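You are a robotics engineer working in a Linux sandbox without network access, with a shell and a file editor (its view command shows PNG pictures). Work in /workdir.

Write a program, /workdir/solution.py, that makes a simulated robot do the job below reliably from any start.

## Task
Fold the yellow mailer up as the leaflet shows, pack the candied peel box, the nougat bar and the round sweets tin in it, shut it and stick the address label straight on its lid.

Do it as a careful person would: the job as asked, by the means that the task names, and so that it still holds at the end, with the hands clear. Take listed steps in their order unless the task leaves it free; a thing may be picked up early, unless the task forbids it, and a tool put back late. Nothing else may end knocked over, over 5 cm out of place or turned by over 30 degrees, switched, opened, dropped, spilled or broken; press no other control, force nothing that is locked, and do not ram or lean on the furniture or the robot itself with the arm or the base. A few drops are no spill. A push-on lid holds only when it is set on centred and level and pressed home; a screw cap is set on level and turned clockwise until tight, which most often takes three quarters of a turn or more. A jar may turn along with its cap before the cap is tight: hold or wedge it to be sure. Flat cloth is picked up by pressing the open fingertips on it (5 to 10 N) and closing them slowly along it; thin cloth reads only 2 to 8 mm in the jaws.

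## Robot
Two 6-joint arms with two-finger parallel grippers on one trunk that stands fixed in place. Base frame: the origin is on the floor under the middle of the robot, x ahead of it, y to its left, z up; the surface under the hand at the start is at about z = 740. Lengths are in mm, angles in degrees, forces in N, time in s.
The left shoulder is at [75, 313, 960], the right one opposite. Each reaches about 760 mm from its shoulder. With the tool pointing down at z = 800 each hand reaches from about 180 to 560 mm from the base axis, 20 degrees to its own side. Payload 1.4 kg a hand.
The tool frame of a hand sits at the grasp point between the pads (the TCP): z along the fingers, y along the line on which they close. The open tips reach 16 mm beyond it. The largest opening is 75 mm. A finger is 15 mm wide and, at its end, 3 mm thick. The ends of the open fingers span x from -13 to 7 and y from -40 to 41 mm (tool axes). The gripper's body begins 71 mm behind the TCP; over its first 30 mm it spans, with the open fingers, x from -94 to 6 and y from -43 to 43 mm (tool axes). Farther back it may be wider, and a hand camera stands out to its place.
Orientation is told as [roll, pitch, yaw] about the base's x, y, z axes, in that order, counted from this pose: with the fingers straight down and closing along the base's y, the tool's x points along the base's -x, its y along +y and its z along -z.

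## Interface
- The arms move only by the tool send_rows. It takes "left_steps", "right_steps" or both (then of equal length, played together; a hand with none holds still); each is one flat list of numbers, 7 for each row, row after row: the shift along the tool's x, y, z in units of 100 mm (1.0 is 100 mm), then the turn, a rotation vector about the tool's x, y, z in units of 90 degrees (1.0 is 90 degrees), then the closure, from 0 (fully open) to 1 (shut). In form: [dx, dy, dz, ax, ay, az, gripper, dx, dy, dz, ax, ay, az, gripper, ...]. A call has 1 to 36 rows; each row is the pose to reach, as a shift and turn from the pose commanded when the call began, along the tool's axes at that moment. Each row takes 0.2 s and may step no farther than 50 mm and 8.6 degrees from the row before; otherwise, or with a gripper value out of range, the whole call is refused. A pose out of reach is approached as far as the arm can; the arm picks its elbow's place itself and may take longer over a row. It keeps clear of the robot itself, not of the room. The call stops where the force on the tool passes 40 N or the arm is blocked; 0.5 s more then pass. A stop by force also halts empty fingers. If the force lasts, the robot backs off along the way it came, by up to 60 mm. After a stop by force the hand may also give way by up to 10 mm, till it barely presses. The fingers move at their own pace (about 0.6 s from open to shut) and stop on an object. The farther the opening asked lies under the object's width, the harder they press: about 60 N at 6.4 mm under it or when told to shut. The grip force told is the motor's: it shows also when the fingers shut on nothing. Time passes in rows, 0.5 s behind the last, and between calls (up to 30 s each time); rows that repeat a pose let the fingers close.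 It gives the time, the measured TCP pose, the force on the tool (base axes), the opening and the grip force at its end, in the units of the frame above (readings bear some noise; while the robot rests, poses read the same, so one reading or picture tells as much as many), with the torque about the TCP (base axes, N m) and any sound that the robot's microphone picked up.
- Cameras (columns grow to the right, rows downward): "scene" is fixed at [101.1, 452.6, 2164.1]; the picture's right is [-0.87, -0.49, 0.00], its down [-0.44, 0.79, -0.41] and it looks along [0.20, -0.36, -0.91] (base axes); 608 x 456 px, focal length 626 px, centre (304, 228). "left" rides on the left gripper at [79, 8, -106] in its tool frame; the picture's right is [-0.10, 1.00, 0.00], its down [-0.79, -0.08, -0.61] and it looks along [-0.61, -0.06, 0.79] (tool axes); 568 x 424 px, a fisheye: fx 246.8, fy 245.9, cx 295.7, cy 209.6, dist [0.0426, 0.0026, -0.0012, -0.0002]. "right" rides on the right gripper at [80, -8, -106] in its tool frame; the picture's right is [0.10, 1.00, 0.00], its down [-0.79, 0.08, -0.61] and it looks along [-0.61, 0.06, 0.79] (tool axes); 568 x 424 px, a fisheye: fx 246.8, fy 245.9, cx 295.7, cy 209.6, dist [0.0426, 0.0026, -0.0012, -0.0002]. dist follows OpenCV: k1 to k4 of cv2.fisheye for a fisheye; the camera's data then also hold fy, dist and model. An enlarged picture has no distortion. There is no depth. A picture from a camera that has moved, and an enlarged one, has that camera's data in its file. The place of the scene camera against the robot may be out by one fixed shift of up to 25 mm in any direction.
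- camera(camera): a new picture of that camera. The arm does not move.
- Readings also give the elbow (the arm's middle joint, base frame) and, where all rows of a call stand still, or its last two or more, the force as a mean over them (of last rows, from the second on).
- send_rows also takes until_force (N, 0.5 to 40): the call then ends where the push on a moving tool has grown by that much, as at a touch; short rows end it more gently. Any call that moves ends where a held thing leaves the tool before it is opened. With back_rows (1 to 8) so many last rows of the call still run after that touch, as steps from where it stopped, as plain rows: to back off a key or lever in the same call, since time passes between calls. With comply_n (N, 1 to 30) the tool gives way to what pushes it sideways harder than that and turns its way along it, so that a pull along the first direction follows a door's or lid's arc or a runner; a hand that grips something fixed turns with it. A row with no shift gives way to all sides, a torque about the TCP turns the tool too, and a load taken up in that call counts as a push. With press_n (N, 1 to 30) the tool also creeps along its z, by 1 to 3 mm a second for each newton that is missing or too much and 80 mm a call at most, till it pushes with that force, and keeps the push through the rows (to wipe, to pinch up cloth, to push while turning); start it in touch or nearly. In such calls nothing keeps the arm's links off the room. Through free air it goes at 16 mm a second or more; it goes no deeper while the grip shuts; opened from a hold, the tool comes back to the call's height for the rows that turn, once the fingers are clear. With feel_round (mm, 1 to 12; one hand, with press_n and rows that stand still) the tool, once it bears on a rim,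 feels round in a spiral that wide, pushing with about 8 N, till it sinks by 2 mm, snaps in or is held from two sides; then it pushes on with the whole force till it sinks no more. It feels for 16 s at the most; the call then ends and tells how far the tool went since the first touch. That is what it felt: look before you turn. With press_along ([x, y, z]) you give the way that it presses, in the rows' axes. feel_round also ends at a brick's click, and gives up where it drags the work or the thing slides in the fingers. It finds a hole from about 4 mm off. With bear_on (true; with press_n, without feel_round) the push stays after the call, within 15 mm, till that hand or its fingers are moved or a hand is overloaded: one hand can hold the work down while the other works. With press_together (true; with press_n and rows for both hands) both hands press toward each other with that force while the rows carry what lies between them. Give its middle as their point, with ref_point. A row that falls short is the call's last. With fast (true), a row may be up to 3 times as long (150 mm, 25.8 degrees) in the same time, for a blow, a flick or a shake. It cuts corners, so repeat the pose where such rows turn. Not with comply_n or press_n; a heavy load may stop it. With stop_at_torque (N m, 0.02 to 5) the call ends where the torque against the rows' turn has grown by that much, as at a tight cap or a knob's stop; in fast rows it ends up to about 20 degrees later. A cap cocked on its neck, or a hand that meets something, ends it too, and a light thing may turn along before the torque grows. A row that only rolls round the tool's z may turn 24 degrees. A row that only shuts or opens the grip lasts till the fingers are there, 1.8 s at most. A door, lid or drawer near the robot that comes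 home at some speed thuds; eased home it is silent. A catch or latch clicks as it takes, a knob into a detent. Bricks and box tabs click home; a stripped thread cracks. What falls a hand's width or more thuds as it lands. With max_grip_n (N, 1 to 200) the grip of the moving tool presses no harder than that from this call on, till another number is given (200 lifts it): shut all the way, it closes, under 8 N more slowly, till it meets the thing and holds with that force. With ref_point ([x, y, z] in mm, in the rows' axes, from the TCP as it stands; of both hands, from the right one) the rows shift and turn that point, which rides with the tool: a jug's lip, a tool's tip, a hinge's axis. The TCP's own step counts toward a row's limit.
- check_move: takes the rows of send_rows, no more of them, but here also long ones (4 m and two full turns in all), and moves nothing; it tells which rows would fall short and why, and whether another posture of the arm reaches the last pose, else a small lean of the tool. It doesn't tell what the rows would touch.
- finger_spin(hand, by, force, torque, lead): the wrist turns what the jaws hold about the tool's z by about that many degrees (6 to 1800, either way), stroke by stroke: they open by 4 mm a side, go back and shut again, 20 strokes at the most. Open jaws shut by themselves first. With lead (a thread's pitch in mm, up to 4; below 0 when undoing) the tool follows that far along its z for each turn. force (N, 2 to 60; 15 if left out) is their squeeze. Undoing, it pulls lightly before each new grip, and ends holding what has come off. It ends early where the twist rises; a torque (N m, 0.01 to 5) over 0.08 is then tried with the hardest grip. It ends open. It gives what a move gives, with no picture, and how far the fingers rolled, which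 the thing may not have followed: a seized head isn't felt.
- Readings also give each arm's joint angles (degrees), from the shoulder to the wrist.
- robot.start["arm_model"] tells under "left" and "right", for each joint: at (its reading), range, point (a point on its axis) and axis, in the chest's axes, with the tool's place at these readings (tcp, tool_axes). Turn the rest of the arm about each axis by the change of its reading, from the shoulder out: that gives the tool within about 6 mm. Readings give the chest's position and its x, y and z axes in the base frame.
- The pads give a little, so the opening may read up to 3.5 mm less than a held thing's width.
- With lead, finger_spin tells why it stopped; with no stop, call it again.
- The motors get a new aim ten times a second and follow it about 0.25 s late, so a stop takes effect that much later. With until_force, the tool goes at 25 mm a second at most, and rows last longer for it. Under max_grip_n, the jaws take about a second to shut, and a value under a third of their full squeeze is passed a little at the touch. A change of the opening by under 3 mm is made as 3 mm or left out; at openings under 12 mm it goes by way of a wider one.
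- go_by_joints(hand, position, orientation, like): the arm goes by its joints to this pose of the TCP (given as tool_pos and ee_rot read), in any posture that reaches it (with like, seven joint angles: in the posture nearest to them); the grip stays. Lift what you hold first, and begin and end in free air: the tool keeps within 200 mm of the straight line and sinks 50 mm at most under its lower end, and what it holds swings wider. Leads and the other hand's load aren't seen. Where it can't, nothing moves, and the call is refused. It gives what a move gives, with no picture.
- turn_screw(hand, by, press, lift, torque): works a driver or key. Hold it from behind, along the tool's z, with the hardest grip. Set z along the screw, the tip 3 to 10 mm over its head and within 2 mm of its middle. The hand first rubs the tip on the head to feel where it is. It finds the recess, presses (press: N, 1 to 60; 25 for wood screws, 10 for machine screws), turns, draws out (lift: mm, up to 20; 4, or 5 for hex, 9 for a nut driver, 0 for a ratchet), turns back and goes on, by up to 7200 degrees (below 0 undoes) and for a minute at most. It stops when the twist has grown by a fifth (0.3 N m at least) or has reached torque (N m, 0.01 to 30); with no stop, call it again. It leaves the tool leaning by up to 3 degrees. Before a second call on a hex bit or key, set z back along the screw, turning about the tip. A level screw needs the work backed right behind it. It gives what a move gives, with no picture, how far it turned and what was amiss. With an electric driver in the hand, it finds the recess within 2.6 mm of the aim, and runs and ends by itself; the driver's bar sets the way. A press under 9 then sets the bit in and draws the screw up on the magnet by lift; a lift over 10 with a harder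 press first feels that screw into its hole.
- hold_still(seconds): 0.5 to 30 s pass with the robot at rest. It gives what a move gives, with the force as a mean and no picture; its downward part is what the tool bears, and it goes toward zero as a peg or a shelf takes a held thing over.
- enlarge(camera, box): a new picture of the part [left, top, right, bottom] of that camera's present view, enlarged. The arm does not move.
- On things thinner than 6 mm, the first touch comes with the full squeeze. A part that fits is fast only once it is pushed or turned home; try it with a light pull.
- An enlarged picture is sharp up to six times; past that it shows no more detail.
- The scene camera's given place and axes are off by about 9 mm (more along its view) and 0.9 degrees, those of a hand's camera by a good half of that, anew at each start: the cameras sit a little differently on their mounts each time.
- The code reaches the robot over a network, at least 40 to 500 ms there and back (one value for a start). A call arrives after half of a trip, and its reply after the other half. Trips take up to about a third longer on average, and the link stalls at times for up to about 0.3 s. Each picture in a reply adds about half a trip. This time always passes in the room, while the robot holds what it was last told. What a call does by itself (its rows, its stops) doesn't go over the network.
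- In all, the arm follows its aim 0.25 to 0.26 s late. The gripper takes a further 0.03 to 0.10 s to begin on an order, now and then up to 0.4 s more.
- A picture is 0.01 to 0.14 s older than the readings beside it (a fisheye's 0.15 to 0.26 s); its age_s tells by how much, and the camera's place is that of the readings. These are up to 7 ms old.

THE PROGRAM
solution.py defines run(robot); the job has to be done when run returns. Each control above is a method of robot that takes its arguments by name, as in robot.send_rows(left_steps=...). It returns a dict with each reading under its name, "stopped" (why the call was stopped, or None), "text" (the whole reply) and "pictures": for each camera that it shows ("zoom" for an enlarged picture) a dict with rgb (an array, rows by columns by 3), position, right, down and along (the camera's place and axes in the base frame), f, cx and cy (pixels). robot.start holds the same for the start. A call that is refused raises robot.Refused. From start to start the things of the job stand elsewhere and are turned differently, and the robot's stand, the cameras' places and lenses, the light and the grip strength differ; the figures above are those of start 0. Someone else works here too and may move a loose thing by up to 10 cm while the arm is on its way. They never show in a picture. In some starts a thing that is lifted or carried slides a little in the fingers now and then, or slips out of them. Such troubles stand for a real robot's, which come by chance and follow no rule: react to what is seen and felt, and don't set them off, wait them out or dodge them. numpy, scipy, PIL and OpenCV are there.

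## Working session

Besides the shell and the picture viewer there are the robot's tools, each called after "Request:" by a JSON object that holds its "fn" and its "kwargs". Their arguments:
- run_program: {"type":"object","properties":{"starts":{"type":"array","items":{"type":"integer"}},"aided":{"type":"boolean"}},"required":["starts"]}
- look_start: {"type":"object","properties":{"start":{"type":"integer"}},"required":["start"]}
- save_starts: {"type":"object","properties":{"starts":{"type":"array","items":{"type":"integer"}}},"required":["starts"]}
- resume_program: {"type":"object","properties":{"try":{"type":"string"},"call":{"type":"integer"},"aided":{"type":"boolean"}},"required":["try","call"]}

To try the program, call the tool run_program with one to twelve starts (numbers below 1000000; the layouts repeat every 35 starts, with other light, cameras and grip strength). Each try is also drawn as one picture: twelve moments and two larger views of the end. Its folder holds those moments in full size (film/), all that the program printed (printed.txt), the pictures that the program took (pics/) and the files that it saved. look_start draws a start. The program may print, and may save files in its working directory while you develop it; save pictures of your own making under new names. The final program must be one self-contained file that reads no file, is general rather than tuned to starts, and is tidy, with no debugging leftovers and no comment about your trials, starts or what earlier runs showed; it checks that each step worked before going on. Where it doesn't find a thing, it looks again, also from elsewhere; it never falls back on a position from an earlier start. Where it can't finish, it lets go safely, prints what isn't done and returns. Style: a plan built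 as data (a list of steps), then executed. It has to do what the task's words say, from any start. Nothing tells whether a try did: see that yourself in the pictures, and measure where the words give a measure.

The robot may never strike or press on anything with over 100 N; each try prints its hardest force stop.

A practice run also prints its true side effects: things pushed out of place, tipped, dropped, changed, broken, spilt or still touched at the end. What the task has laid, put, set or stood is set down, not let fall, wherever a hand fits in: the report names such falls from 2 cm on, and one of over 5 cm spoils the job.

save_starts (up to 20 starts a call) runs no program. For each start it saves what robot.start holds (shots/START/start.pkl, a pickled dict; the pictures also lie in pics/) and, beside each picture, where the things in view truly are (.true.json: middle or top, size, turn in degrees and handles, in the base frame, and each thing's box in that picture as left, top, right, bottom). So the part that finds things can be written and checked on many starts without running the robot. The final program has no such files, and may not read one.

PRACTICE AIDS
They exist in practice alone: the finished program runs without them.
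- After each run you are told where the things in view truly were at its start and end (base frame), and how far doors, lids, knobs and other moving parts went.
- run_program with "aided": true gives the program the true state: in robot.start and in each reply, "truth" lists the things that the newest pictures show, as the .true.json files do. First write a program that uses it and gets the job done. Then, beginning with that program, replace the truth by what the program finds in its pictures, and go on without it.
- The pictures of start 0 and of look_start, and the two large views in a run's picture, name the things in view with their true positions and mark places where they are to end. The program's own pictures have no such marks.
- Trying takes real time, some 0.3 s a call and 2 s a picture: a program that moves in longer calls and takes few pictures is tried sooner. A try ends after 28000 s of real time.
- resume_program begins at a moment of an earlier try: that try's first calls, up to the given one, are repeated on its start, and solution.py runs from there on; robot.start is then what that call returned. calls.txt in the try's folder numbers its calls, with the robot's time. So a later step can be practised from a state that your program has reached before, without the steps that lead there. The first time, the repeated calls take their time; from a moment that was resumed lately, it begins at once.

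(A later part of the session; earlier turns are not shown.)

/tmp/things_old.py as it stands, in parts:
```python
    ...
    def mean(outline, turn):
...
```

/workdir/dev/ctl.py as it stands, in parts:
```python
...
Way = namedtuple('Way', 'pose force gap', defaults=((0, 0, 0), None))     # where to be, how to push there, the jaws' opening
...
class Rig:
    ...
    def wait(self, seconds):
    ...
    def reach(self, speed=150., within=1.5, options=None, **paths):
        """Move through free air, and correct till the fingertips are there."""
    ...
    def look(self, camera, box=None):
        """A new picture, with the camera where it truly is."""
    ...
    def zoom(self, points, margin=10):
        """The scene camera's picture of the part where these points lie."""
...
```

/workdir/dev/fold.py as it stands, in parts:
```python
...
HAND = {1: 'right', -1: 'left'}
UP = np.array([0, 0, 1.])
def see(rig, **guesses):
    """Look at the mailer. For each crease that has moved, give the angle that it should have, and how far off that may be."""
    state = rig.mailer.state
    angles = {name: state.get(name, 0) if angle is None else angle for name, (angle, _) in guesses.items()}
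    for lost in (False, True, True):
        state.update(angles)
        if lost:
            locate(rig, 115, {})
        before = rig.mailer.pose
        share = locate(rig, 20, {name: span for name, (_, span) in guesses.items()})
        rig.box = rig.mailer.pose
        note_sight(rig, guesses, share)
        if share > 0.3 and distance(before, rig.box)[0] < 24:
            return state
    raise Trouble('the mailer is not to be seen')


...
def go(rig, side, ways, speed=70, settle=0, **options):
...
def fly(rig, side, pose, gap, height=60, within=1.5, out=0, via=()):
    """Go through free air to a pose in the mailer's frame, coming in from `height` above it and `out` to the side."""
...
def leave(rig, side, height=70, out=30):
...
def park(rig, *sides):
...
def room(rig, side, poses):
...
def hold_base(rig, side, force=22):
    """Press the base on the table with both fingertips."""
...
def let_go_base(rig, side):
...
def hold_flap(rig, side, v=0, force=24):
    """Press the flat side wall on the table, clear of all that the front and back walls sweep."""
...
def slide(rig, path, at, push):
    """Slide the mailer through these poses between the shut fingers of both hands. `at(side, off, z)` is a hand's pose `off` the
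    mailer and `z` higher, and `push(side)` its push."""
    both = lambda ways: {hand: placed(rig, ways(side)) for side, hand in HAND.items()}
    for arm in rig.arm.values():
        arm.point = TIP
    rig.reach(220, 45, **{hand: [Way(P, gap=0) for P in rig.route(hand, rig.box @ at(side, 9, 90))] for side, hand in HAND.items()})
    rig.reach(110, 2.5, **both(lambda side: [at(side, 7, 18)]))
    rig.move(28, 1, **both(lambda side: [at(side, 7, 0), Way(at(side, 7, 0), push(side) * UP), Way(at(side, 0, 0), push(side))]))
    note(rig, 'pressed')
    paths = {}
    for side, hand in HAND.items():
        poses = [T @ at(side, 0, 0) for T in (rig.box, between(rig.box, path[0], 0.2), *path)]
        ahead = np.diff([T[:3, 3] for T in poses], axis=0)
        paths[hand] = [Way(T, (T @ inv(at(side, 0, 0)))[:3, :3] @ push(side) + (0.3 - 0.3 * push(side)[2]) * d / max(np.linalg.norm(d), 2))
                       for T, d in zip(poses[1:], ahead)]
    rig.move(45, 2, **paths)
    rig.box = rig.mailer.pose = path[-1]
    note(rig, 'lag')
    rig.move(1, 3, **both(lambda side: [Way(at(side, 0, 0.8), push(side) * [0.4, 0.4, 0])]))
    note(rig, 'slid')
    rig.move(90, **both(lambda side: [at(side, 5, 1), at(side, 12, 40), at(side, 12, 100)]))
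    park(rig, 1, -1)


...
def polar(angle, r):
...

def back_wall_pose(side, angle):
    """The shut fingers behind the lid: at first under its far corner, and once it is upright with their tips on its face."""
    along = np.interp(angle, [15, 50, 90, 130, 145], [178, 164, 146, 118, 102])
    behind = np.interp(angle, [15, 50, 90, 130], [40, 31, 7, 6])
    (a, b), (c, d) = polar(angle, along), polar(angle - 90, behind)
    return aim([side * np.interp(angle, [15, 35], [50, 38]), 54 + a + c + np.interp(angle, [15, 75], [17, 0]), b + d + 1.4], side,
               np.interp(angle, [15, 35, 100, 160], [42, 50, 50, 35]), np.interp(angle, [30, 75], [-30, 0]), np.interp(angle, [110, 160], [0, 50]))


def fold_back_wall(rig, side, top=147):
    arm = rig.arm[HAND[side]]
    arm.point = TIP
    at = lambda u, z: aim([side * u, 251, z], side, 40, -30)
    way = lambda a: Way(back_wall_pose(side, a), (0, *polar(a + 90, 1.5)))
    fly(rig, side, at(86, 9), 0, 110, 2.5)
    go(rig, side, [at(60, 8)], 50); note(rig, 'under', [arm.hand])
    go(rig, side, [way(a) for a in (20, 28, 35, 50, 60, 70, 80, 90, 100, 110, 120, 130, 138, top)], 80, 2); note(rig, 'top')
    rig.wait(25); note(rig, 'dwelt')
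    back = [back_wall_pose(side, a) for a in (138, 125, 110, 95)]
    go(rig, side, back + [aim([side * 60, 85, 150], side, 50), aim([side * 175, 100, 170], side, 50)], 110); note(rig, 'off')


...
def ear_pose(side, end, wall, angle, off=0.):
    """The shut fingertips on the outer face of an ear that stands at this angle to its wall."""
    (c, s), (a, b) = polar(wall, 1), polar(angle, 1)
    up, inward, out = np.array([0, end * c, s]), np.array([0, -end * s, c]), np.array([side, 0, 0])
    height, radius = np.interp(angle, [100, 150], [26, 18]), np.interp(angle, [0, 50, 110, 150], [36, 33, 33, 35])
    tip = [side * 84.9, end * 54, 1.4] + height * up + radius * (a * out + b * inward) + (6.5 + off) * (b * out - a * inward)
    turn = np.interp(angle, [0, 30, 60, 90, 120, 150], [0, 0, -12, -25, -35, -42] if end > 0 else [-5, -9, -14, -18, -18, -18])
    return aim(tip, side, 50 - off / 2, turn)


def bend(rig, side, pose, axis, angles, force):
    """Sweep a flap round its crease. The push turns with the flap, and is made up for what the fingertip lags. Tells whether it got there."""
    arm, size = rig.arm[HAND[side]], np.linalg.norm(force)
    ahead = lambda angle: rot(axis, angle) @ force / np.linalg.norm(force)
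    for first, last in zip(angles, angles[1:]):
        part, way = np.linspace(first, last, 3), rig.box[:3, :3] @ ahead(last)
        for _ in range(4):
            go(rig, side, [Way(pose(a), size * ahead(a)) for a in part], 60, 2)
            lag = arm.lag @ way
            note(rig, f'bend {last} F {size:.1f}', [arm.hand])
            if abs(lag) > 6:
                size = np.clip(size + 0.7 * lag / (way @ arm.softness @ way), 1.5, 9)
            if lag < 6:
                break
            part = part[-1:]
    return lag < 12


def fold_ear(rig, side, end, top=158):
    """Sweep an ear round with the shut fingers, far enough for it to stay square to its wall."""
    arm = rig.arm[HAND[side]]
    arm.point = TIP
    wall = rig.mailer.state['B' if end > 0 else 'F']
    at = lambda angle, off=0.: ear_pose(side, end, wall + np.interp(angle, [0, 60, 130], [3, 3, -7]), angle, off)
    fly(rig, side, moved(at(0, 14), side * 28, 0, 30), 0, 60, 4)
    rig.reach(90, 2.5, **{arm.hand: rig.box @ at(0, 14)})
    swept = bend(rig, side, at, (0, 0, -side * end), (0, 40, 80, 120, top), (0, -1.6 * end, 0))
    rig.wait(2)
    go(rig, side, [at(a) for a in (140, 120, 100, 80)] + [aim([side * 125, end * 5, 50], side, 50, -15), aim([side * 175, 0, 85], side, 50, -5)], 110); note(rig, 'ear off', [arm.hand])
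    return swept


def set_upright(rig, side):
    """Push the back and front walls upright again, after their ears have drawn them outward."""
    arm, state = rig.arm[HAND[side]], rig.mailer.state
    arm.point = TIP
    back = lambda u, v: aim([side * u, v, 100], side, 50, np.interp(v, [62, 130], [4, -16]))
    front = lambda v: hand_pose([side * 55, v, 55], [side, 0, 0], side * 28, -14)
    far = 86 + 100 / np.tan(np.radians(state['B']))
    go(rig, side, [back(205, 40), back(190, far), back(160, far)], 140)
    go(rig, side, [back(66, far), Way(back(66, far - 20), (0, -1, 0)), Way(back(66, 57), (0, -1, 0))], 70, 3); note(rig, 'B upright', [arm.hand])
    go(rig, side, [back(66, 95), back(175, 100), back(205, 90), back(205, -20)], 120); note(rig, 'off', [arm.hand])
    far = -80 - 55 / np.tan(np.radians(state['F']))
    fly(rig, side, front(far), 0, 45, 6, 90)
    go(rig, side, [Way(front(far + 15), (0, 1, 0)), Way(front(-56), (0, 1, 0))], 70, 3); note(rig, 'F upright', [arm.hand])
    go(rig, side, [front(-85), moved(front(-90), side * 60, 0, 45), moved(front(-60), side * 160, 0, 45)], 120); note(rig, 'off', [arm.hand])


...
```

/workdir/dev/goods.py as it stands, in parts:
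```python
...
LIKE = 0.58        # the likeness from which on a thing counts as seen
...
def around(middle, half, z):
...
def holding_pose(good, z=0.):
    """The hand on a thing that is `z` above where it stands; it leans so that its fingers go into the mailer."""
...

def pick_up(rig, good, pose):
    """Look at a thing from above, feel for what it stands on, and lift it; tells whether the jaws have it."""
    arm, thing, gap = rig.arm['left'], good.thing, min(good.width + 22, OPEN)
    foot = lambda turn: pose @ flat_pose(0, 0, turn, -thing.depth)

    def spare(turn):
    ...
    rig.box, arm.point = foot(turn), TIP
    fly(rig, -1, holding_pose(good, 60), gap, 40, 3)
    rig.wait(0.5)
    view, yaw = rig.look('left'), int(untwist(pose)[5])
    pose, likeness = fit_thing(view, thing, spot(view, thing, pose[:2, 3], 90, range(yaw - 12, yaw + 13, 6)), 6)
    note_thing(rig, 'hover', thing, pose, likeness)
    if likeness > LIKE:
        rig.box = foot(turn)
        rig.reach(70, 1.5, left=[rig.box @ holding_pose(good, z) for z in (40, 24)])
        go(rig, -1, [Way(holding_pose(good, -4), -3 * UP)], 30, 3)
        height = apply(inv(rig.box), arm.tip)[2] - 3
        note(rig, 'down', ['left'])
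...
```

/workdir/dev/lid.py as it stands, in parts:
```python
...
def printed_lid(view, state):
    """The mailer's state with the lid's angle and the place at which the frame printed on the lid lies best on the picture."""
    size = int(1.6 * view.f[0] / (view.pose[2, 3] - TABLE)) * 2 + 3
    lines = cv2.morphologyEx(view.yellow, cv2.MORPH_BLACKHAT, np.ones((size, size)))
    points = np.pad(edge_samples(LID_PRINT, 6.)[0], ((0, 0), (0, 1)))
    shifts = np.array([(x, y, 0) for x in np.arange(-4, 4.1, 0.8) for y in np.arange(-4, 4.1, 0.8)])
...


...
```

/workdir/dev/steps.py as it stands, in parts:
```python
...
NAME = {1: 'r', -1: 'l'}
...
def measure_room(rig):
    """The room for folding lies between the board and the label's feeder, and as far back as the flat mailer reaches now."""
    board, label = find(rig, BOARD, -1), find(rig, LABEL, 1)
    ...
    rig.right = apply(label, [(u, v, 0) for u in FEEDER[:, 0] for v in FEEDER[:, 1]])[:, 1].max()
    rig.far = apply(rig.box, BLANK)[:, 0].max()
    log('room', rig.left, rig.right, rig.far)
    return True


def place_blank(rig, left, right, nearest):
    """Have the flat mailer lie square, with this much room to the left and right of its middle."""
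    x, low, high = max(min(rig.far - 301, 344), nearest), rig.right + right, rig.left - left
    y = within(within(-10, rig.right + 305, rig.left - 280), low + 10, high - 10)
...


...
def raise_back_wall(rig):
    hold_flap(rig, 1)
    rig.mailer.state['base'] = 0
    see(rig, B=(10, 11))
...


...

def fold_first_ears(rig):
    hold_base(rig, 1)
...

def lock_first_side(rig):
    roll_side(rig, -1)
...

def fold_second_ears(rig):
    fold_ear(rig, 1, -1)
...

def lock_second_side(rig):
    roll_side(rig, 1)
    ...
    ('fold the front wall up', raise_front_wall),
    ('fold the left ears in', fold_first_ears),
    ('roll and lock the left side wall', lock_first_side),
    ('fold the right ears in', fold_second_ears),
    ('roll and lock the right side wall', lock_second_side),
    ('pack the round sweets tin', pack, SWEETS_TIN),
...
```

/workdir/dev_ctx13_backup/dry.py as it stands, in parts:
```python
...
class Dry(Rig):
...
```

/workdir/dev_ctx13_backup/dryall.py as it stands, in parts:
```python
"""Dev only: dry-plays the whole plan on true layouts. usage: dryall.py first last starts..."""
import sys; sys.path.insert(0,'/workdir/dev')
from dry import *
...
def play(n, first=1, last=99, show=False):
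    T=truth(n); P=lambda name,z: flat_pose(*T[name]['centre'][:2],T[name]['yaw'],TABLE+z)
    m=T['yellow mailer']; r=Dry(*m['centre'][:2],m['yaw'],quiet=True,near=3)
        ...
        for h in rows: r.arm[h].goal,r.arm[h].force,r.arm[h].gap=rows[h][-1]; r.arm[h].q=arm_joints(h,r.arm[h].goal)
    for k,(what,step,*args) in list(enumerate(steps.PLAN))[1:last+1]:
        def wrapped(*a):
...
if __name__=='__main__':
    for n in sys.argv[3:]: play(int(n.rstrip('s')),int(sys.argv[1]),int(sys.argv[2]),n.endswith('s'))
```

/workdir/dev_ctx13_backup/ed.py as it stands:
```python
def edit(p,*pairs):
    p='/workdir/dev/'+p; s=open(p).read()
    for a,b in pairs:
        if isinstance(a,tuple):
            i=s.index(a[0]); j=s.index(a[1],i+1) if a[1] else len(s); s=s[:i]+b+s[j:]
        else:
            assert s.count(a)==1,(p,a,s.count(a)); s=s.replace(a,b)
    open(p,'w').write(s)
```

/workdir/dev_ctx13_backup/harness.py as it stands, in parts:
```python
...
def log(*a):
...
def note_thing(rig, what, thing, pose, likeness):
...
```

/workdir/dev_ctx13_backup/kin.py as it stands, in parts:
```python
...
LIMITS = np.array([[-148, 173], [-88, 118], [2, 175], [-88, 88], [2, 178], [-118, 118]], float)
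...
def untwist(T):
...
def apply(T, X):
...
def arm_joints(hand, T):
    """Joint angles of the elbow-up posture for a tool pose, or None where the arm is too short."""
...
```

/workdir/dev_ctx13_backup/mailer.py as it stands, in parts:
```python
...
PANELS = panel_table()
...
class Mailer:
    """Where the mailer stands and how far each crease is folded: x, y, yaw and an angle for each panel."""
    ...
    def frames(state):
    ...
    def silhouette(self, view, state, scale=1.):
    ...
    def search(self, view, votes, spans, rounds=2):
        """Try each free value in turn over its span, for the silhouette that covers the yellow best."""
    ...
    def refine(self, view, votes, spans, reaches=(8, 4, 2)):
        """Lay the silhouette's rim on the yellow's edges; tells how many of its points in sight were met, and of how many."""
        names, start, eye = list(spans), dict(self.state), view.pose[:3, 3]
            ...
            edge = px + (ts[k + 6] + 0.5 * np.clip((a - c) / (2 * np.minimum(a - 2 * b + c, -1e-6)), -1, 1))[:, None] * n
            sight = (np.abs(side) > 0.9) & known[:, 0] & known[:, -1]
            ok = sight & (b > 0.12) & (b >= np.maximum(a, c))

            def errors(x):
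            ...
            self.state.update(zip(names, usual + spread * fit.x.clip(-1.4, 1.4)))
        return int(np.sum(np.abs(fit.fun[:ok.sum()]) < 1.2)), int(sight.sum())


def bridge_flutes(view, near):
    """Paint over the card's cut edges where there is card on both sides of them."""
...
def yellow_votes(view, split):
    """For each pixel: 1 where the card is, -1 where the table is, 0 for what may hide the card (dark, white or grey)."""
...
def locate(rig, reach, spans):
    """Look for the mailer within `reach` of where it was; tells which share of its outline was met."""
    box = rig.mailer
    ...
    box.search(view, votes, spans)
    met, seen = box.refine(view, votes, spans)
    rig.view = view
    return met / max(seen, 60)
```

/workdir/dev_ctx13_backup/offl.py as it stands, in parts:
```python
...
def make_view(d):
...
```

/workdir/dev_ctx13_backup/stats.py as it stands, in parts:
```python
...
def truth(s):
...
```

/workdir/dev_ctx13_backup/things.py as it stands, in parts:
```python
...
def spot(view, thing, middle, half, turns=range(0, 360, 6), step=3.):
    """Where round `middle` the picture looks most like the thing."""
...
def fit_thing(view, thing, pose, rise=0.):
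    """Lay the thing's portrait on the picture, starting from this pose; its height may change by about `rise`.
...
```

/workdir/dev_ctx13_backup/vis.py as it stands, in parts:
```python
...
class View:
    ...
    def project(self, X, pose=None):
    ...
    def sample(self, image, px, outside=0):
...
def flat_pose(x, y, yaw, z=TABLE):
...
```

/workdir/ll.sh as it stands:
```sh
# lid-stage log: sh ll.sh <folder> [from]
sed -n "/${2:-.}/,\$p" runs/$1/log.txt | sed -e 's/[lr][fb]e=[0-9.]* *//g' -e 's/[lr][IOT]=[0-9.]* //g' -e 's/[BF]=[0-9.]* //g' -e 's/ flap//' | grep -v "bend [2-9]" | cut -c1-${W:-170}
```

```bash
cd /workdir; cat > /tmp/e2.py <<'EOF'
import sys; sys.path.insert(0,'/workdir/dev')
from ed import edit
edit('mailer.py',
('''"""Lay the silhouette's rim on the yellow's edges; tells how many of its points in sight were met, and of how many."""''','''"""Lay the silhouette's rim on the yellow's edges."""'''),
('''            sight = (np.abs(side) > 0.9) & known[:, 0] & known[:, -1]
            ok = sight & (b > 0.12) & (b >= np.maximum(a, c))
''','''            ok = (np.abs(side) > 0.9) & known[:, 0] & known[:, -1] & (b > 0.12) & (b >= np.maximum(a, c))
'''),
("        return int(np.sum(np.abs(fit.fun[:ok.sum()]) < 1.2)), int(sight.sum())\n",""),
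("tells which share of its outline was met.","tells how well its silhouette and the yellow overlap."),
(("    met, seen = box.refine",None),
'''    box.refine(view, votes, spans)
    rig.view = view
    inside = box.silhouette(view, box.state) > 0
    return np.sum(inside & (votes > 0)) / max(np.sum(inside & (votes < 0) | (votes > 0)), 0.4 * inside.sum(), 1)


def thin_lines(view, width):
    """How strongly each pixel belongs to a line on the yellow that is no wider than this."""
    size = int(width * view.f[0] / (view.pose[2, 3] - TABLE)) * 2 + 3
    return cv2.morphologyEx(view.yellow, cv2.MORPH_BLACKHAT, np.ones((size, size)))


def ear_is_in(view, state, ear):
    """Whether the cut top edge of an ear shows where it lies when folded in, rather than where it sticks out."""
    wall, _, _, outline = PANELS[ear]
    edge = np.vstack([np.linspace(outline[5], outline[4], 9)[2:], np.linspace(outline[4], outline[3], 9)[1:]])
    edge = np.c_[edge, np.full(len(edge), CARD / 2)]
    lines = np.minimum(cv2.GaussianBlur(thin_lines(view, 2.6), (0, 0), 1.2), 0.3)
    shifts = np.array([[(x, y, 0)] for x in (-2, 0, 2) for y in (-2, 0, 2)])
    out, folded = (max(view.sample(lines, view.project(apply(Mailer.frames({**state, wall: lean, ear: angle})[ear], edge) + shifts)).mean(1).max()
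                       for angle in angles for lean in range(52, 95, 3)) for angles in (range(-8, 41, 4), range(64, 121, 4)))
    log('ear', ear, out, folded)
    return out < max(0.75 * folded, 0.06)


def table_edge(view, blank):
    """How far from the robot the table begins: where it grows brightest on the way to the blank."""
    xs, ys = blank[0, 3] + np.arange(-215, -90, 2), blank[1, 3] + np.arange(-340, 341, 8)
    green = np.log(view.sample(view.rgb[..., 1].astype(np.float32), view.project([[(x, y, TABLE) for y in ys] for x in xs])) + 10)
    return xs[np.argmax(np.median(green[4:] - green[:-4], 1)) + 2]
'''))
edit('lid.py',
('''    size = int(1.6 * view.f[0] / (view.pose[2, 3] - TABLE)) * 2 + 3
    lines = cv2.morphologyEx(view.yellow, cv2.MORPH_BLACKHAT, np.ones((size, size)))
''','''    lines = thin_lines(view, 1.6)
'''))
edit('fold.py',
("share > 0.3 and","share > 0.7 and"),
("    height, radius = np.interp(angle, [100, 150], [26, 18]), np.interp(angle, [0, 50, 110, 150], [36, 33, 33, 35])\n",
 "    height = np.interp(angle, [100, 150], [26 if end > 0 else 17, 18])\n    radius = np.interp(angle, [0, 50, 110, 150], [32, 28, 31, 35] if end > 0 else [38, 37, 34, 33])\n"),
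("    swept = bend(rig, side, at, (0, 0, -side * end), (0, 40, 80, 120, top), (0, -1.6 * end, 0))","    bend(rig, side, at, (0, 0, -side * end), (0, 40, 80, 120, top), (0, -1.5 * end, 0))"),
("    return swept\n",""),
(" Tells whether it got there.",""),("    return lag < 12\n",""),
("    go(rig, side, [back(205, 40), back(190, far), back(160, far)], 140)\n","    fly(rig, side, back(160, far), 0, 0, 8, 30, [back(205, 60)])\n"),
("\n\n\n\nPALM","\n\nPALM"))
edit('goods.py',
(("    fly(rig, -1, holding_pose(good, 60)","        height = apply"),
'''    fly(rig, -1, holding_pose(good, 60), gap, 40, 3)
    pose = hover_look(rig, thing, pose)
    if pose is not None:
        rig.box = foot(turn)
        rig.reach(70, 1.5, left=[rig.box @ holding_pose(good, z) for z in (40, 24)])
        again = hover_look(rig, thing, pose)
        pose = pose if again is not None and np.linalg.norm((again - pose)[:2, 3]) < 9 else None
    if pose is not None:
        go(rig, -1, [Way(holding_pose(good, -4), -3 * UP)], 30, 3)
'''),
("def pick_up(",'''def hover_look(rig, thing, pose):
    """Where the left hand's camera sees a thing that is near this pose; None if it isn't there."""
    rig.wait(0.5)
    view, yaw = rig.look('left'), int(untwist(pose)[5])
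    pose, likeness = fit_thing(view, thing, spot(view, thing, pose[:2, 3], 90, range(yaw - 12, yaw + 13, 6)), 6)
    note_thing(rig, 'hover', thing, pose, likeness)
    return pose if likeness > LIKE - 0.08 else None


def pick_up('''))
edit('steps.py',
('''between the board and the label's feeder, and as far back as the flat mailer reaches now."""''','''between the board and the label's feeder, and from the table's edge as far as the flat mailer reaches now."""'''),
("    rig.far = apply(rig.box, BLANK)[:, 0].max()\n    log('room', rig.left, rig.right, rig.far)\n    return True",
 "    rig.near, rig.far = table_edge(rig.look('scene'), rig.box), apply(rig.box, BLANK)[:, 0].max()\n    log('room', *np.round([rig.left, rig.right, rig.near, rig.far]))\n    return rig.left - rig.right > 400"),
("max(min(rig.far - 301, 344), nearest)","max(min(rig.far - 301, 344), nearest, rig.near + 80)"),
(("def fold_first_ears","def lock_first_side"),
'''def pin_base(rig):
    hold_base(rig, 1)
    if np.linalg.norm(rig.arm['right'].lag) < 25:
        return True
    let_go_base(rig, 1)
    park(rig, 1)
    see(rig)
    return False


def turn_ear_in(rig, side, end, wall, lean):
    """`lean` is the angle that the ear's wall is left at, and how far off that may be."""
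    ear = NAME[side] + wall.lower() + 'e'
    fold_ear(rig, side, end)
    park(rig, side)
    state = see(rig, **{wall: lean, ear: (70, 30)})
    return ear_is_in(rig.zoom(around(apply(rig.box, [side * 90, 0, 0]), 95, TABLE + 60)), state, ear)


def straighten_walls(rig):
    set_upright(rig, -1)
    return see(rig, F=(84, 2), B=(80, 10))['B'] > 71


'''),
(("def fold_second_ears","def lock_second_side"),""),
("    ('fold the left ears in', fold_first_ears),\n","""    ('hold the base down', pin_base),
    ('fold the left front ear in', turn_ear_in, -1, -1, 'F', (70, 2)),
    ('fold the left back ear in', turn_ear_in, -1, 1, 'B', (65, 18)),
    ('set the walls upright', straighten_walls),
"""),
("    ('fold the right ears in', fold_second_ears),\n","""    ('fold the right front ear in', turn_ear_in, 1, -1, 'F', (87, 1)),
    ('fold the right back ear in', turn_ear_in, 1, 1, 'B', (87, 3)),
"""))
edit('harness.py',("tries=2","tries=4"))
edit('dryall.py',
("    for k,(what,step,*args) in list","    steps.table_edge=lambda *a:(OV[0]-80 if OV else 200); steps.ear_is_in=lambda *a:True; steps.log=lambda *a:None\n    for k,(what,step,*args) in list"),
("        bad=' '","        if k==1 and OV: r.right,r.left,r.far,r.blocks=OV[1]-305,OV[1]+280,OV[0]+301,{}; r.box=r.mailer.pose=flat_pose(OV[0]+30,OV[1],-100)\n        bad=' '"),
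("    T=truth(n);","    OV=n if isinstance(n,tuple) else None; T=truth(0 if OV else n);"),
("play(int(n.rstrip('s'))","play(eval(n.rstrip('s'))"))
EOF
python3 /tmp/e2.py && for a in 330,-130 330,90 330,140 330,175 375,-110 375,0 375,100 400,-80 400,0 400,60; do python3 dev/dryall.py 2 16 $a & done | sort; wait
```

```text
(330, -130) 585 528s [5] ml=8@peel:144 | [13] mr=3@let_go_base:77
(330, 140) 585 531s [6] ml=-5@fold_back_wall:183 | [12] ml=-9@travel:44
(330, 90) 585 525s [3] mr=8@peel:155 | [6] ml=6@fold_back_wall:183 | [12] ml=3@travel:44
(375, 0) 585 501s 
(375, 100) 585 504s [6] ml=-3@fold_back_wall:183 | [12] ml=1@travel:44Traceback (most recent call last):
  File "/workdir/dev/dryall.py", line 38, in <module>
    for n in sys.argv[3:]: play(eval(n.rstrip('s')),int(sys.argv[1]),int(sys.argv[2]),n.endswith('s'))
                           ~~~~^^^^^^^^^^^^^^^^^^^^^^^^^^^^^^^^^^^^^^^^^^^^^^^^^^^^^^^^^^^^^^^^^^^^^^^
  File "/workdir/dev/dryall.py", line 31, in play
    step(r,*args)
    ~~~~^^^^^^^^^
  File "/workdir/dev/steps.py", line 52, in raise_back_wall
    fold_back_wall(rig, -1)
    ~~~~~~~~~~~~~~^^^^^^^^^
  File "/workdir/dev/fold.py", line 178, in fold_back_wall
    fly(rig, side, at(86, 9), 0, 110, 2.5)
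    ~~~^^^^^^^^^^^^^^^^^^^^^^^^^^^^^^^^^^^
  File "/workdir/dev/fold.py", line 49, in fly
    travel(rig, side, [*via, moved(pose, side * out, 0, height)], gap)
    ~~~~~~^^^^^^^^^^^^^^^^^^^^^^^^^^^^^^^^^^^^^^^^^^^^^^^^^^^^^^^^^^^^
  File "/workdir/dev/fold.py", line 44, in travel
    rig.reach(220, 45, {'max_grip_n': 40}, **{HAND[side]: [Way(P, gap=gap) for P in rig.route(HAND[side], *(rig.box @ T for T in poses))]})
                                                                                    ~~~~~~~~~^^^^^^^^^^^^^^^^^^^^^^^^^^^^^^^^^^^^^^^^^^^
  File "/workdir/dev/ctl.py", line 252, in route
    raise Trouble(f'the {hand} arm is too short for its path')
ctl.Trouble: the left arm is too short for its path
Traceback (most recent call last):
  File "/workdir/dev/dryall.py", line 38, in <module>
    for n in sys.argv[3:]: play(eval(n.rstrip('s')),int(sys.argv[1]),int(sys.argv[2]),n.endswith('s'))
                           ~~~~^^^^^^^^^^^^^^^^^^^^^^^^^^^^^^^^^^^^^^^^^^^^^^^^^^^^^^^^^^^^^^^^^^^^^^^
  File "/workdir/dev/dryall.py", line 31, in play
    step(r,*args)
    ~~~~^^^^^^^^^
  File "/workdir/dev/steps.py", line 52, in raise_back_wall
    fold_back_wall(rig, -1)
    ~~~~~~~~~~~~~~^^^^^^^^^
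  File "/workdir/dev/fold.py", line 178, in fold_back_wall
    fly(rig, side, at(86, 9), 0, 110, 2.5)
    ~~~^^^^^^^^^^^^^^^^^^^^^^^^^^^^^^^^^^^
  File "/workdir/dev/fold.py", line 49, in fly
    travel(rig, side, [*via, moved(pose, side * out, 0, height)], gap)
    ~~~~~~^^^^^^^^^^^^^^^^^^^^^^^^^^^^^^^^^^^^^^^^^^^^^^^^^^^^^^^^^^^^
  File "/workdir/dev/fold.py", line 44, in travel
    rig.reach(220, 45, {'max_grip_n': 40}, **{HAND[side]: [Way(P, gap=gap) for P in rig.route(HAND[side], *(rig.box @ T for T in poses))]})
                                                                                    ~~~~~~~~~^^^^^^^^^^^^^^^^^^^^^^^^^^^^^^^^^^^^^^^^^^^
  File "/workdir/dev/ctl.py", line 252, in route
    raise Trouble(f'the {hand} arm is too short for its path')
ctl.Trouble: the left arm is too short for its path
Traceback (most recent call last):
  File "/workdir/dev/dryall.py", line 38, in <module>
    for n in sys.argv[3:]: play(eval(n.rstrip('s')),int(sys.argv[1]),int(sys.argv[2]),n.endswith('s'))
                           ~~~~^^^^^^^^^^^^^^^^^^^^^^^^^^^^^^^^^^^^^^^^^^^^^^^^^^^^^^^^^^^^^^^^^^^^^^^
  File "/workdir/dev/dryall.py", line 31, in play
    step(r,*args)
    ~~~~^^^^^^^^^
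  File "/workdir/dev/steps.py", line 52, in raise_back_wall
    fold_back_wall(rig, -1)
    ~~~~~~~~~~~~~~^^^^^^^^^
  File "/workdir/dev/fold.py", line 178, in fold_back_wall
    fly(rig, side, at(86, 9), 0, 110, 2.5)
    ~~~^^^^^^^^^^^^^^^^^^^^^^^^^^^^^^^^^^^
  File "/workdir/dev/fold.py", line 49, in fly
    travel(rig, side, [*via, moved(pose, side * out, 0, height)], gap)
    ~~~~~~^^^^^^^^^^^^^^^^^^^^^^^^^^^^^^^^^^^^^^^^^^^^^^^^^^^^^^^^^^^^
  File "/workdir/dev/fold.py", line 44, in travel
    rig.reach(220, 45, {'max_grip_n': 40}, **{HAND[side]: [Way(P, gap=gap) for P in rig.route(HAND[side], *(rig.box @ T for T in poses))]})
                                                                                    ~~~~~~~~~^^^^^^^^^^^^^^^^^^^^^^^^^^^^^^^^^^^^^^^^^^^
  File "/workdir/dev/ctl.py", line 252, in route
    raise Trouble(f'the {hand} arm is too short for its path')
ctl.Trouble: the left arm is too short for its path
Traceback (most recent call last):
  File "/workdir/dev/dryall.py", line 38, in <module>
    for n in sys.argv[3:]: play(eval(n.rstrip('s')),int(sys.argv[1]),int(sys.argv[2]),n.endswith('s'))
                           ~~~~^^^^^^^^^^^^^^^^^^^^^^^^^^^^^^^^^^^^^^^^^^^^^^^^^^^^^^^^^^^^^^^^^^^^^^^
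  File "/workdir/dev/dryall.py", line 31, in play
    step(r,*args)
    ~~~~^^^^^^^^^
  File "/workdir/dev/steps.py", line 52, in raise_back_wall
    fold_back_wall(rig, -1)
    ~~~~~~~~~~~~~~^^^^^^^^^
  File "/workdir/dev/fold.py", line 178, in fold_back_wall
    fly(rig, side, at(86, 9), 0, 110, 2.5)
    ~~~^^^^^^^^^^^^^^^^^^^^^^^^^^^^^^^^^^^
  File "/workdir/dev/fold.py", line 49, in fly
    travel(rig, side, [*via, moved(pose, side * out, 0, height)], gap)
    ~~~~~~^^^^^^^^^^^^^^^^^^^^^^^^^^^^^^^^^^^^^^^^^^^^^^^^^^^^^^^^^^^^
  File "/workdir/dev/fold.py", line 44, in travel
    rig.reach(220, 45, {'max_grip_n': 40}, **{HAND[side]: [Way(P, gap=gap) for P in rig.route(HAND[side], *(rig.box @ T for T in poses))]})
                                                                                    ~~~~~~~~~^^^^^^^^^^^^^^^^^^^^^^^^^^^^^^^^^^^^^^^^^^^
  File "/workdir/dev/ctl.py", line 252, in route
    raise Trouble(f'the {hand} arm is too short for its path')
ctl.Trouble: the left arm is too short for its path
Traceback (most recent call last):
  File "/workdir/dev/dryall.py", line 38, in <module>
    for n in sys.argv[3:]: play(eval(n.rstrip('s')),int(sys.argv[1]),int(sys.argv[2]),n.endswith('s'))
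                           ~~~~^^^^^^^^^^^^^^^^^^^^^^^^^^^^^^^^^^^^^^^^^^^^^^^^^^^^^^^^^^^^^^^^^^^^^^^
  File "/workdir/dev/dryall.py", line 31, in play
    step(r,*args)
    ~~~~^^^^^^^^^
  File "/workdir/dev/steps.py", line 96, in straighten_walls
    set_upright(rig, -1)
    ~~~~~~~~~~~^^^^^^^^^
  File "/workdir/dev/fold.py", line 268, in set_upright
    fly(rig, side, back(160, far), 0, 0, 8, 30, [back(205, 60)])
    ~~~^^^^^^^^^^^^^^^^^^^^^^^^^^^^^^^^^^^^^^^^^^^^^^^^^^^^^^^^^
  File "/workdir/dev/fold.py", line 49, in fly
    travel(rig, side, [*via, moved(pose, side * out, 0, height)], gap)
    ~~~~~~^^^^^^^^^^^^^^^^^^^^^^^^^^^^^^^^^^^^^^^^^^^^^^^^^^^^^^^^^^^^
  File "/workdir/dev/fold.py", line 44, in travel
    rig.reach(220, 45, {'max_grip_n': 40}, **{HAND[side]: [Way(P, gap=gap) for P in rig.route(HAND[side], *(rig.box @ T for T in poses))]})
                                                                                    ~~~~~~~~~^^^^^^^^^^^^^^^^^^^^^^^^^^^^^^^^^^^^^^^^^^^
  File "/workdir/dev/ctl.py", line 252, in route
    raise Trouble(f'the {hand} arm is too short for its path')
ctl.Trouble: the left arm is too short for its path
```

```bash
cd /workdir; grep -n "LIMITS =" dev/kin.py; cat > /tmp/v4.py <<'EOF'
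import sys; sys.path.insert(0,'/workdir/dev')
from dry import *
from fold import *
r=Dry(400,0,-90,quiet=True)
def m(side,x,y,T):
    T=flat_pose(x,y,-90)@T; q=arm_joints(HAND[side],T)
    if q is None: return ' --  '
    d=np.minimum(q-LIMITS[:,0],LIMITS[:,1]-q)-[0,0,16,0,0,0]; return f'{d.min():3.0f}j{d.argmin()}'
for x,y in [(330,140),(330,175),(375,-110),(375,100),(400,-80),(400,0),(400,60)]:
    for side in (-1,1):
        if side>0 and y<50 and y>-100: continue
        at=lambda u,z,l=40,a=-30: aim([side*u,251,z],side,l,a)
        print(x,y,side,'app',*[m(side,x,y,T) for T in (at(86,119),at(86,59),at(60,8),at(86,59,40,-45),at(86,59,50,-45))],'| fold',*[m(side,x,y,back_wall_pose(side,a)) for a in (20,35,50,75,110,147)],'| off',m(side,x,y,aim([side*175,100,170],side,50)),m(side,x,y,aim([side*165,95,170],side,38)))
for y in (60,140,175):
    print(y,*[m(-1,408,y,aim([-u,v,100],-1,l,np.interp(v,[62,130],[4,-16])))+(' |' if (u,v)==(205,-20) else '') for l in(50,40) for u,v in((205,60),(190,145),(66,145),(66,57),(175,100),(205,-20))])
EOF
python3 /tmp/v4.py 2>&1 | tail -20
```

```text
7:LIMITS = np.array([[-148, 173], [-88, 118], [2, 175], [-88, 88], [2, 178], [-118, 118]], float)
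330 140 -1 app  42j3  49j2  52j2  59j4  51j4 | fold  50j4  44j4  40j4  29j3  41j4  26j2 | off  -3j3   8j3
330 140 1 app  25j2  32j2  25j2  42j5  40j5 | fold  32j2  47j2  48j2  47j4  53j4  30j5 | off  41j4  39j3
330 175 -1 app  37j3  45j2  49j2  57j4  48j4 | fold  49j4  42j4  39j4  22j3  35j3  29j2 | off -11j3   2j3
330 175 1 app   8j2  20j2   0j2  39j5  38j5 | fold  17j2  38j2  39j2  46j2  55j4  27j5 | off  42j4  41j3
375 -110 -1 app  --    --    --    31j2  44j5 | fold  --    29j2  30j2  39j2  50j4  38j5 | off  37j3  29j3
375 -110 1 app  13j2  24j2  28j2  50j2  53j4 | fold  36j2  45j4  41j4  26j3  41j4  37j2 | off  -6j3   4j3
375 100 -1 app  15j2  25j2  28j2  51j2  54j4 | fold  36j2  46j4  41j4  28j3  41j4  37j2 | off  -3j3   6j3
375 100 1 app  --    --    --    34j2  44j5 | fold  --    32j2  32j2  41j2  49j4  39j5 | off  35j3  28j3
400 -80 -1 app  --    --    --    19j2  42j2 | fold  --    16j2  16j2  29j2  47j4  44j5 | off  27j3  21j3
400 0 -1 app  --    --    --    34j2  50j2 | fold   1j2  32j2  31j2  36j3  43j4  45j2 | off  12j3  14j3
400 60 -1 app  --    --    --    37j2  52j2 | fold  14j2  36j2  33j2  29j3  41j4  43j2 | off  -1j3   6j3
400 60 1 app  --    --    --    25j2  45j2 | fold  --    22j2  22j2  32j2  46j4  46j5 | off  23j3  19j3
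60   7j3  30j3  42j4  35j3  25j3  20j3 |  14j3  26j3  42j3  33j3  26j3  27j3 |
140 -16j3  --    39j4  20j3   4j3   5j3 |  -1j3  -1j2  33j3  24j3  11j3  14j3 |
175  --    --    32j3  13j3  --    -2j3 | -13j3  --    28j3  19j3   1j3   8j3 |
```

```bash
cd /workdir; cat > /tmp/e3.py <<'EOF'
import sys; sys.path.insert(0,'/workdir/dev')
from ed import edit
edit('fold.py',
("def back_wall_pose(side, angle):","def back_wall_pose(side, angle, azimuth=0.):"),
("np.interp(angle, [30, 75], [-30, 0])","np.interp(angle, [30, 75], [azimuth, 0])"),
(("def fold_back_wall(","    go(rig, side, [at(60, 8)]"),
'''def under_lid_pose(side, azimuth, u, z):
    return aim([side * u, 251, z], side, 40, azimuth)


def choose_back_wall_hand(rig):
    """Which hand gets under the lid's far corner, and how far it has to lean toward the robot for that."""
    return max(((side, azimuth) for azimuth in (-30, -38, -46) for side in (-1, 1)),
               key=lambda how: min(12, room(rig, how[0], [under_lid_pose(*how, 86, 104), under_lid_pose(*how, 60, 8)])))


def fold_back_wall(rig, side, azimuth, top=147):
    arm = rig.arm[HAND[side]]
    arm.point = TIP
    at = lambda u, z: under_lid_pose(side, azimuth, u, z)
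    way = lambda a: Way(back_wall_pose(side, a, azimuth), (0, *polar(a + 90, 1.5)))
    fly(rig, side, at(86, 9), 0, 95, 2.5)
'''),
("aim([side * 175, 100, 170], side, 50)","aim([side * 168, 95, 170], side, 35)"),
("aim([side * u, v, 100], side, 50, np.interp(v, [62, 130], [4, -16]))","aim([side * u, v, 100], side, np.interp(u, [90, 180], [50, 36]), np.interp(v, [62, 130], [4, -16]) - np.interp(u, [90, 180], [0, 12]))"),
("fly(rig, side, back(160, far), 0, 0, 8, 30, [back(205, 60)])","fly(rig, side, back(160, far), 0, 0, 8, 15, [back(185, 60)])"),
("back(175, 100), back(205, 90), back(205, -20)]","back(165, 100), back(188, 90), back(188, -20)]"))
edit('steps.py',
(("    hold_flap(rig, 1)\n    rig.mailer.state['base']","    park(rig, 1, -1)\n    return see(rig, B=(75"),
'''    side, azimuth = choose_back_wall_hand(rig)
    hold_flap(rig, -side)
    rig.mailer.state['base'] = 0
    see(rig, B=(10, 11))
    fold_back_wall(rig, side, azimuth)
    leave(rig, -side)
'''))
edit('dryall.py',("    for n in sys.argv[3:]: play(eval(n.rstrip('s')),int(sys.argv[1]),int(sys.argv[2]),n.endswith('s'))","""    import traceback
    for n in sys.argv[3:]:
        try: play(eval(n.rstrip('s')),int(sys.argv[1]),int(sys.argv[2]),n.endswith('s'))
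        except Exception as e: print(n,'EXC',repr(e)[:70],[f'{f.name}:{f.lineno}' for f in traceback.extract_tb(e.__traceback__)[2:6]])"""))
EOF
python3 /tmp/e3.py && for a in 330,-130 330,140 330,175 375,-110 375,100 400,-80 400,0 400,60; do python3 dev/dryall.py 2 16 $a & done 2>&1 | sort; wait
```

```text
(330, -130) 585 528s [5] ml=8@peel:144 | [13] mr=3@let_go_base:77
(330, 140) 585 531s [6] ml=6@fold_back_wall:193 | [12] ml=2@set_upright:284
(330, 175) 585 532s [6] ml=1@fold_back_wall:193 | [11] ml=2@travel:44 | [12] ml=-6@set_upright:284 | [13] ml=1@travel:44
(375, -110) 585 504s [6] mr=5@fold_back_wall:193 | [13] mr=7@let_go_base:77
(375, 100) 585 504s [6] ml=6@fold_back_wall:193 | [12] ml=7@set_upright:282
(400, -80) 585 503s [6] mr=2@fold_back_wall:193
(400, 0) 585 501s 
(400, 60) 585 502s [6] ml=5@fold_back_wall:193
```

```bash
cd /workdir; for s in 7 10 13; do sh ll.sh 071_start$s "== 16" | grep "pinched\| lid [0-9][0-9] l" | sed 's/ l:([^)]*)//; s/ L([^)]*)//; s/ r:.*box=[^ ]*//; s/[lr]W=[0-9]* *//g; s/ f[0-9]*//; s/^[0-9]* //; s/lid //' | tr '\n' ';'; echo; grep -h "FAILED\|stuck\|^grip\|  !\|miss" runs/071_start$s/log.txt | cut -c1-130; grep " set l" runs/071_start$s/log.txt | cut -c1-60; done
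```

```text
pinched e(-5,-4,-3) w35.7 lid=44 tuck=121 ;44 e(-5,-3,-4) w35.7 lid=52 tuck=121 ;53 e(-4,-2,-4) w35.7 lid=60 tuck=121 ;62 e(-4,-1,-2) w35.7 lid=67 tuck=120 ;70 e(-3,-5,-7) w42.8 lid=79 tuck=99 ;77 e(-4,-2,-6) w50.3 lid=84 tuck=95 ;84 e(-4,1,-4) w60.5 lid=88 tuck=91 ;90 e(-4,4,-1) w70.0 lid=92 tuck=88 ;
   !195 send_rows stopped in row 3 (left hand): the held thing left the tool; the commanded pose is now the measured one []
   !198 send_rows stopped in row 3 (left hand): the held thing left the tool; the commanded pose is now the measured one []
   !203 send_rows stopped in row 4 (left hand): the held thing left the tool; the commanded pose is now the measured one []
   !205 send_rows stopped in row 5 (left hand): the held thing left the tool; the commanded pose is now the measured one []
   !222 send_rows None ['heard: click, click']
   !261 send_rows stopped in row 3 (right hand): the held thing left the tool; the commanded pose is now the measured one []
   !264 send_rows stopped in row 4 (right hand): the held thing left the tool; the commanded pose is now the measured one []
   !270 send_rows stopped in row 4 (right hand): the held thing left the tool; the commanded pose is now the measured one []
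   !273 send_rows None ['heard: click, click']
grip 106.3 Grip(side=1, turn=0, camera=-1, taking=24, laying=42) 28
grip 88.5 Grip(side=1, turn=0, camera=-1, taking=24, laying=42) 0
514 THING stuck [ 2.5  1.5  0.   0.   0.  -0.8]  label 0.86 420,-10,816,-67 | 421,-18,812-816,y-68,t2
307 set l:(35,-9,14) e(1,-4,3) L(-8,-28) w52.0 f4 | B=89 F=8
338 set l:(-31,-7,11) e(-3,-2,3) L(2,-28) w49.6 f5 | B=89 F=
369 set l:(0,-9,27) e(-3,-2,2) L(-27,-4) w33.3 f5 | B=89 F=8
pinched e(-3,-6,-5) w37.0 lid=44 tuck=120 ;44 e(-3,-4,-5) w37.0 lid=51 tuck=119 ;53 e(-3,-3,-5) w37.0 lid=60 tuck=119 ;62 e(-3,-2,-4) w37.0 lid=68 tuck=119 ;70 e(-5,-6,-7) w43.3 lid=79 tuck=100 ;77 e(-5,-2,-4) w50.4 lid=82 tuck=97 ;84 e(-5,1,-4) w60.7 lid=88 tuck=91 ;90 e(-5,5,-1) w69.7 lid=92 tuck=88 ;
   !98 send_rows stopped in row 1 (right hand): the force on the tool passed its limit at 40 N (the readings are from after the st
   !200 send_rows stopped in row 4 (left hand): the held thing left the tool; the commanded pose is now the measured one []
   !212 send_rows None ['heard: click, click']
   !250 send_rows stopped in row 3 (right hand): the held thing left the tool; the commanded pose is now the measured one []
   !253 send_rows stopped in row 4 (right hand): the held thing left the tool; the commanded pose is now the measured one []
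   !260 send_rows None ['heard: click, click']
   miss 400 {'left': array([ 3., -2., 12.])}
grip 106.3 Grip(side=1, turn=0, camera=-1, taking=24, laying=42) 28
grip 88.5 Grip(side=1, turn=0, camera=-1, taking=24, laying=42) 0
499 THING stuck [-1.2 -0.   0.   0.   0.  -0.4]  label 0.91 416,-3,816,-64 | 414,-5,812-816,y-64,t3
295 set l:(31,-6,12) e(-3,-1,1) L(-8,-28) w52.3 f6 | B=89 F=
322 set l:(-30,-6,13) e(-2,-1,5) L(2,-28) w49.4 f6 | B=89 F=
352 set l:(3,-8,28) e(0,-1,3) L(-28,-4) w33.2 f5 | B=89 F=89
pinched e(-2,-2,-4) w36.1 lid=43 tuck=123 ;44 e(-3,-2,-6) w36.1 lid=52 tuck=122 ;53 e(-2,-1,-6) w36.1 lid=60 tuck=122 ;62 e(-2,-0,-6) w36.1 lid=69 tuck=121 ;70 e(3,1,-4) w40.5 lid=74 tuck=109 ;77 e(-0,2,-5) w48.5 lid=82 tuck=97 ;84 e(-1,5,-4) w60.7 lid=87 tuck=93 ;90 e(-1,8,-2) w69.7 lid=92 tuck=88 ;
   !90 send_rows stopped in row 1 (left hand): the force on the tool passed its limit at 40 N (the readings are from after the sto
   !185 send_rows stopped in row 3 (left hand): the held thing left the tool; the commanded pose is now the measured one []
   !188 send_rows stopped in row 4 (left hand): the held thing left the tool; the commanded pose is now the measured one []
   !197 send_rows None ['heard: click, click']
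   !239 send_rows stopped in row 3 (right hand): the held thing left the tool; the commanded pose is now the measured one []
   !251 send_rows None ['heard: click, click']
grip 119.25 Grip(side=1, turn=-15, camera=1, taking=72, laying=36) 0
488 THING stuck [-7.9  1.4  0.   0.   0.  -0.4]  label 0.89 393,10,816,-91 | 407,13,812-816,y-90,t3
287 set l:(33,-10,14) e(-1,-5,3) L(-8,-28) w52.0 f4 | B=89 F
314 set l:(-30,-8,11) e(-2,-3,3) L(2,-27) w49.5 f5 | B=89 F=
345 set l:(3,-9,30) e(-0,-2,5) L(-28,-4) w33.4 f4 | B=89 F=8
```

```bash
cd /workdir; for f in runs/069_start{0,1,3,5,6,9,12} runs/071_start{7,10,13,14}; do grep squeezed $f/log.txt | sed -n '1p;3p' | sed 's/ L([^)]*)//g; s/:([^)]*)//g; s/|.*//; s/^.*squeezed//; s/ f[0-9]*//g' | awk 'NR==1{printf "%s %s ",$2,$3} NR==2{printf "%s %s; ",$5,$6}'; done; echo; cat > /tmp/v5.py <<'EOF'
import sys; sys.path.insert(0,'/workdir/dev')
from offl import *
def test(f):
    d,s,sp,split,tr=pickle.load(open(f,'rb')); v=make_view(d); m=Mailer(np.eye(4)); m.state=dict(s); bridge_flutes(v,m.pose[:3,3]); vo=yellow_votes(v,split); out=[]
    for n in('tuck','rW','lW'):
        m.state={**s,n:45}; spans=dict(x=20,y=20,yaw=9,lid=6,**{n:50}); m.search(v,vo,spans); m.refine(v,vo,spans); out.append(round(m.state[n]))
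    return out
for r in sorted(glob.glob('runs/0[67][91]*')):
    fs=sorted(glob.glob(r+'/see_*.pkl')); k=[i for i,f in enumerate(fs) if 'tuck' in pickle.load(open(f,'rb'))[2]]
    if k: print(r[5:],test(fs[k[0]-1]),test(fs[k[0]]),end='; ')
EOF
python3 /tmp/v5.py 2>&1 | tail -3
```

```text
e(3,-3,-1) w2.2 e(1,-2,-1) w2.2; e(3,-5,-2) w2.5 e(-1,-2,-0) w2.2; e(1,-4,-1) w2.2 e(-2,0,2) w2.2; e(-0,-0,-1) w2.5 e(-2,3,2) w2.3; e(3,-3,-2) w2.4 e(-2,-2,1) w2.2; e(0,-2,0) w2.4 e(-1,1,2) w2.4; e(-1,0,-2) w2.6 e(0,-0,-1) w2.2; e(3,0,-0) w2.4 e(-1,3,4) w2.4; e(2,-2,-0) w2.3 e(-1,1,3) w2.3; e(-0,-1,2) w2.3 e(-2,2,4) w2.3; e(-0,-3,-2) w2.3 e(-1,-1,1) w2.3; 
061_start2 [-1, -1, 3] [90, 92, 104]; 069_start0 [-1, 1, 2] [75, 93, 81]; 069_start1 [3, 2, 3] [13, 90, 97]; 069_start12 [0, 1, 2] [71, 89, 64]; 069_start3 [-1, 1, 1] [67, 148, 93]; 069_start5 [0, 1, 3] [54, 86, 86]; 069_start6 [3, 2, 2] [75, 92, 97]; 069_start9 [3, 1, 1] [77, 64, 92]; 071_start10 [-1, 1, 2] [72, 90, 70]; 071_start13 [-1, 1, 2] [72, 88, 122]; 071_start14 [27, 1, 3] [62, 89, 81]; 071_start7 [-1, 2, 2] [22, 90, 98]; 
```

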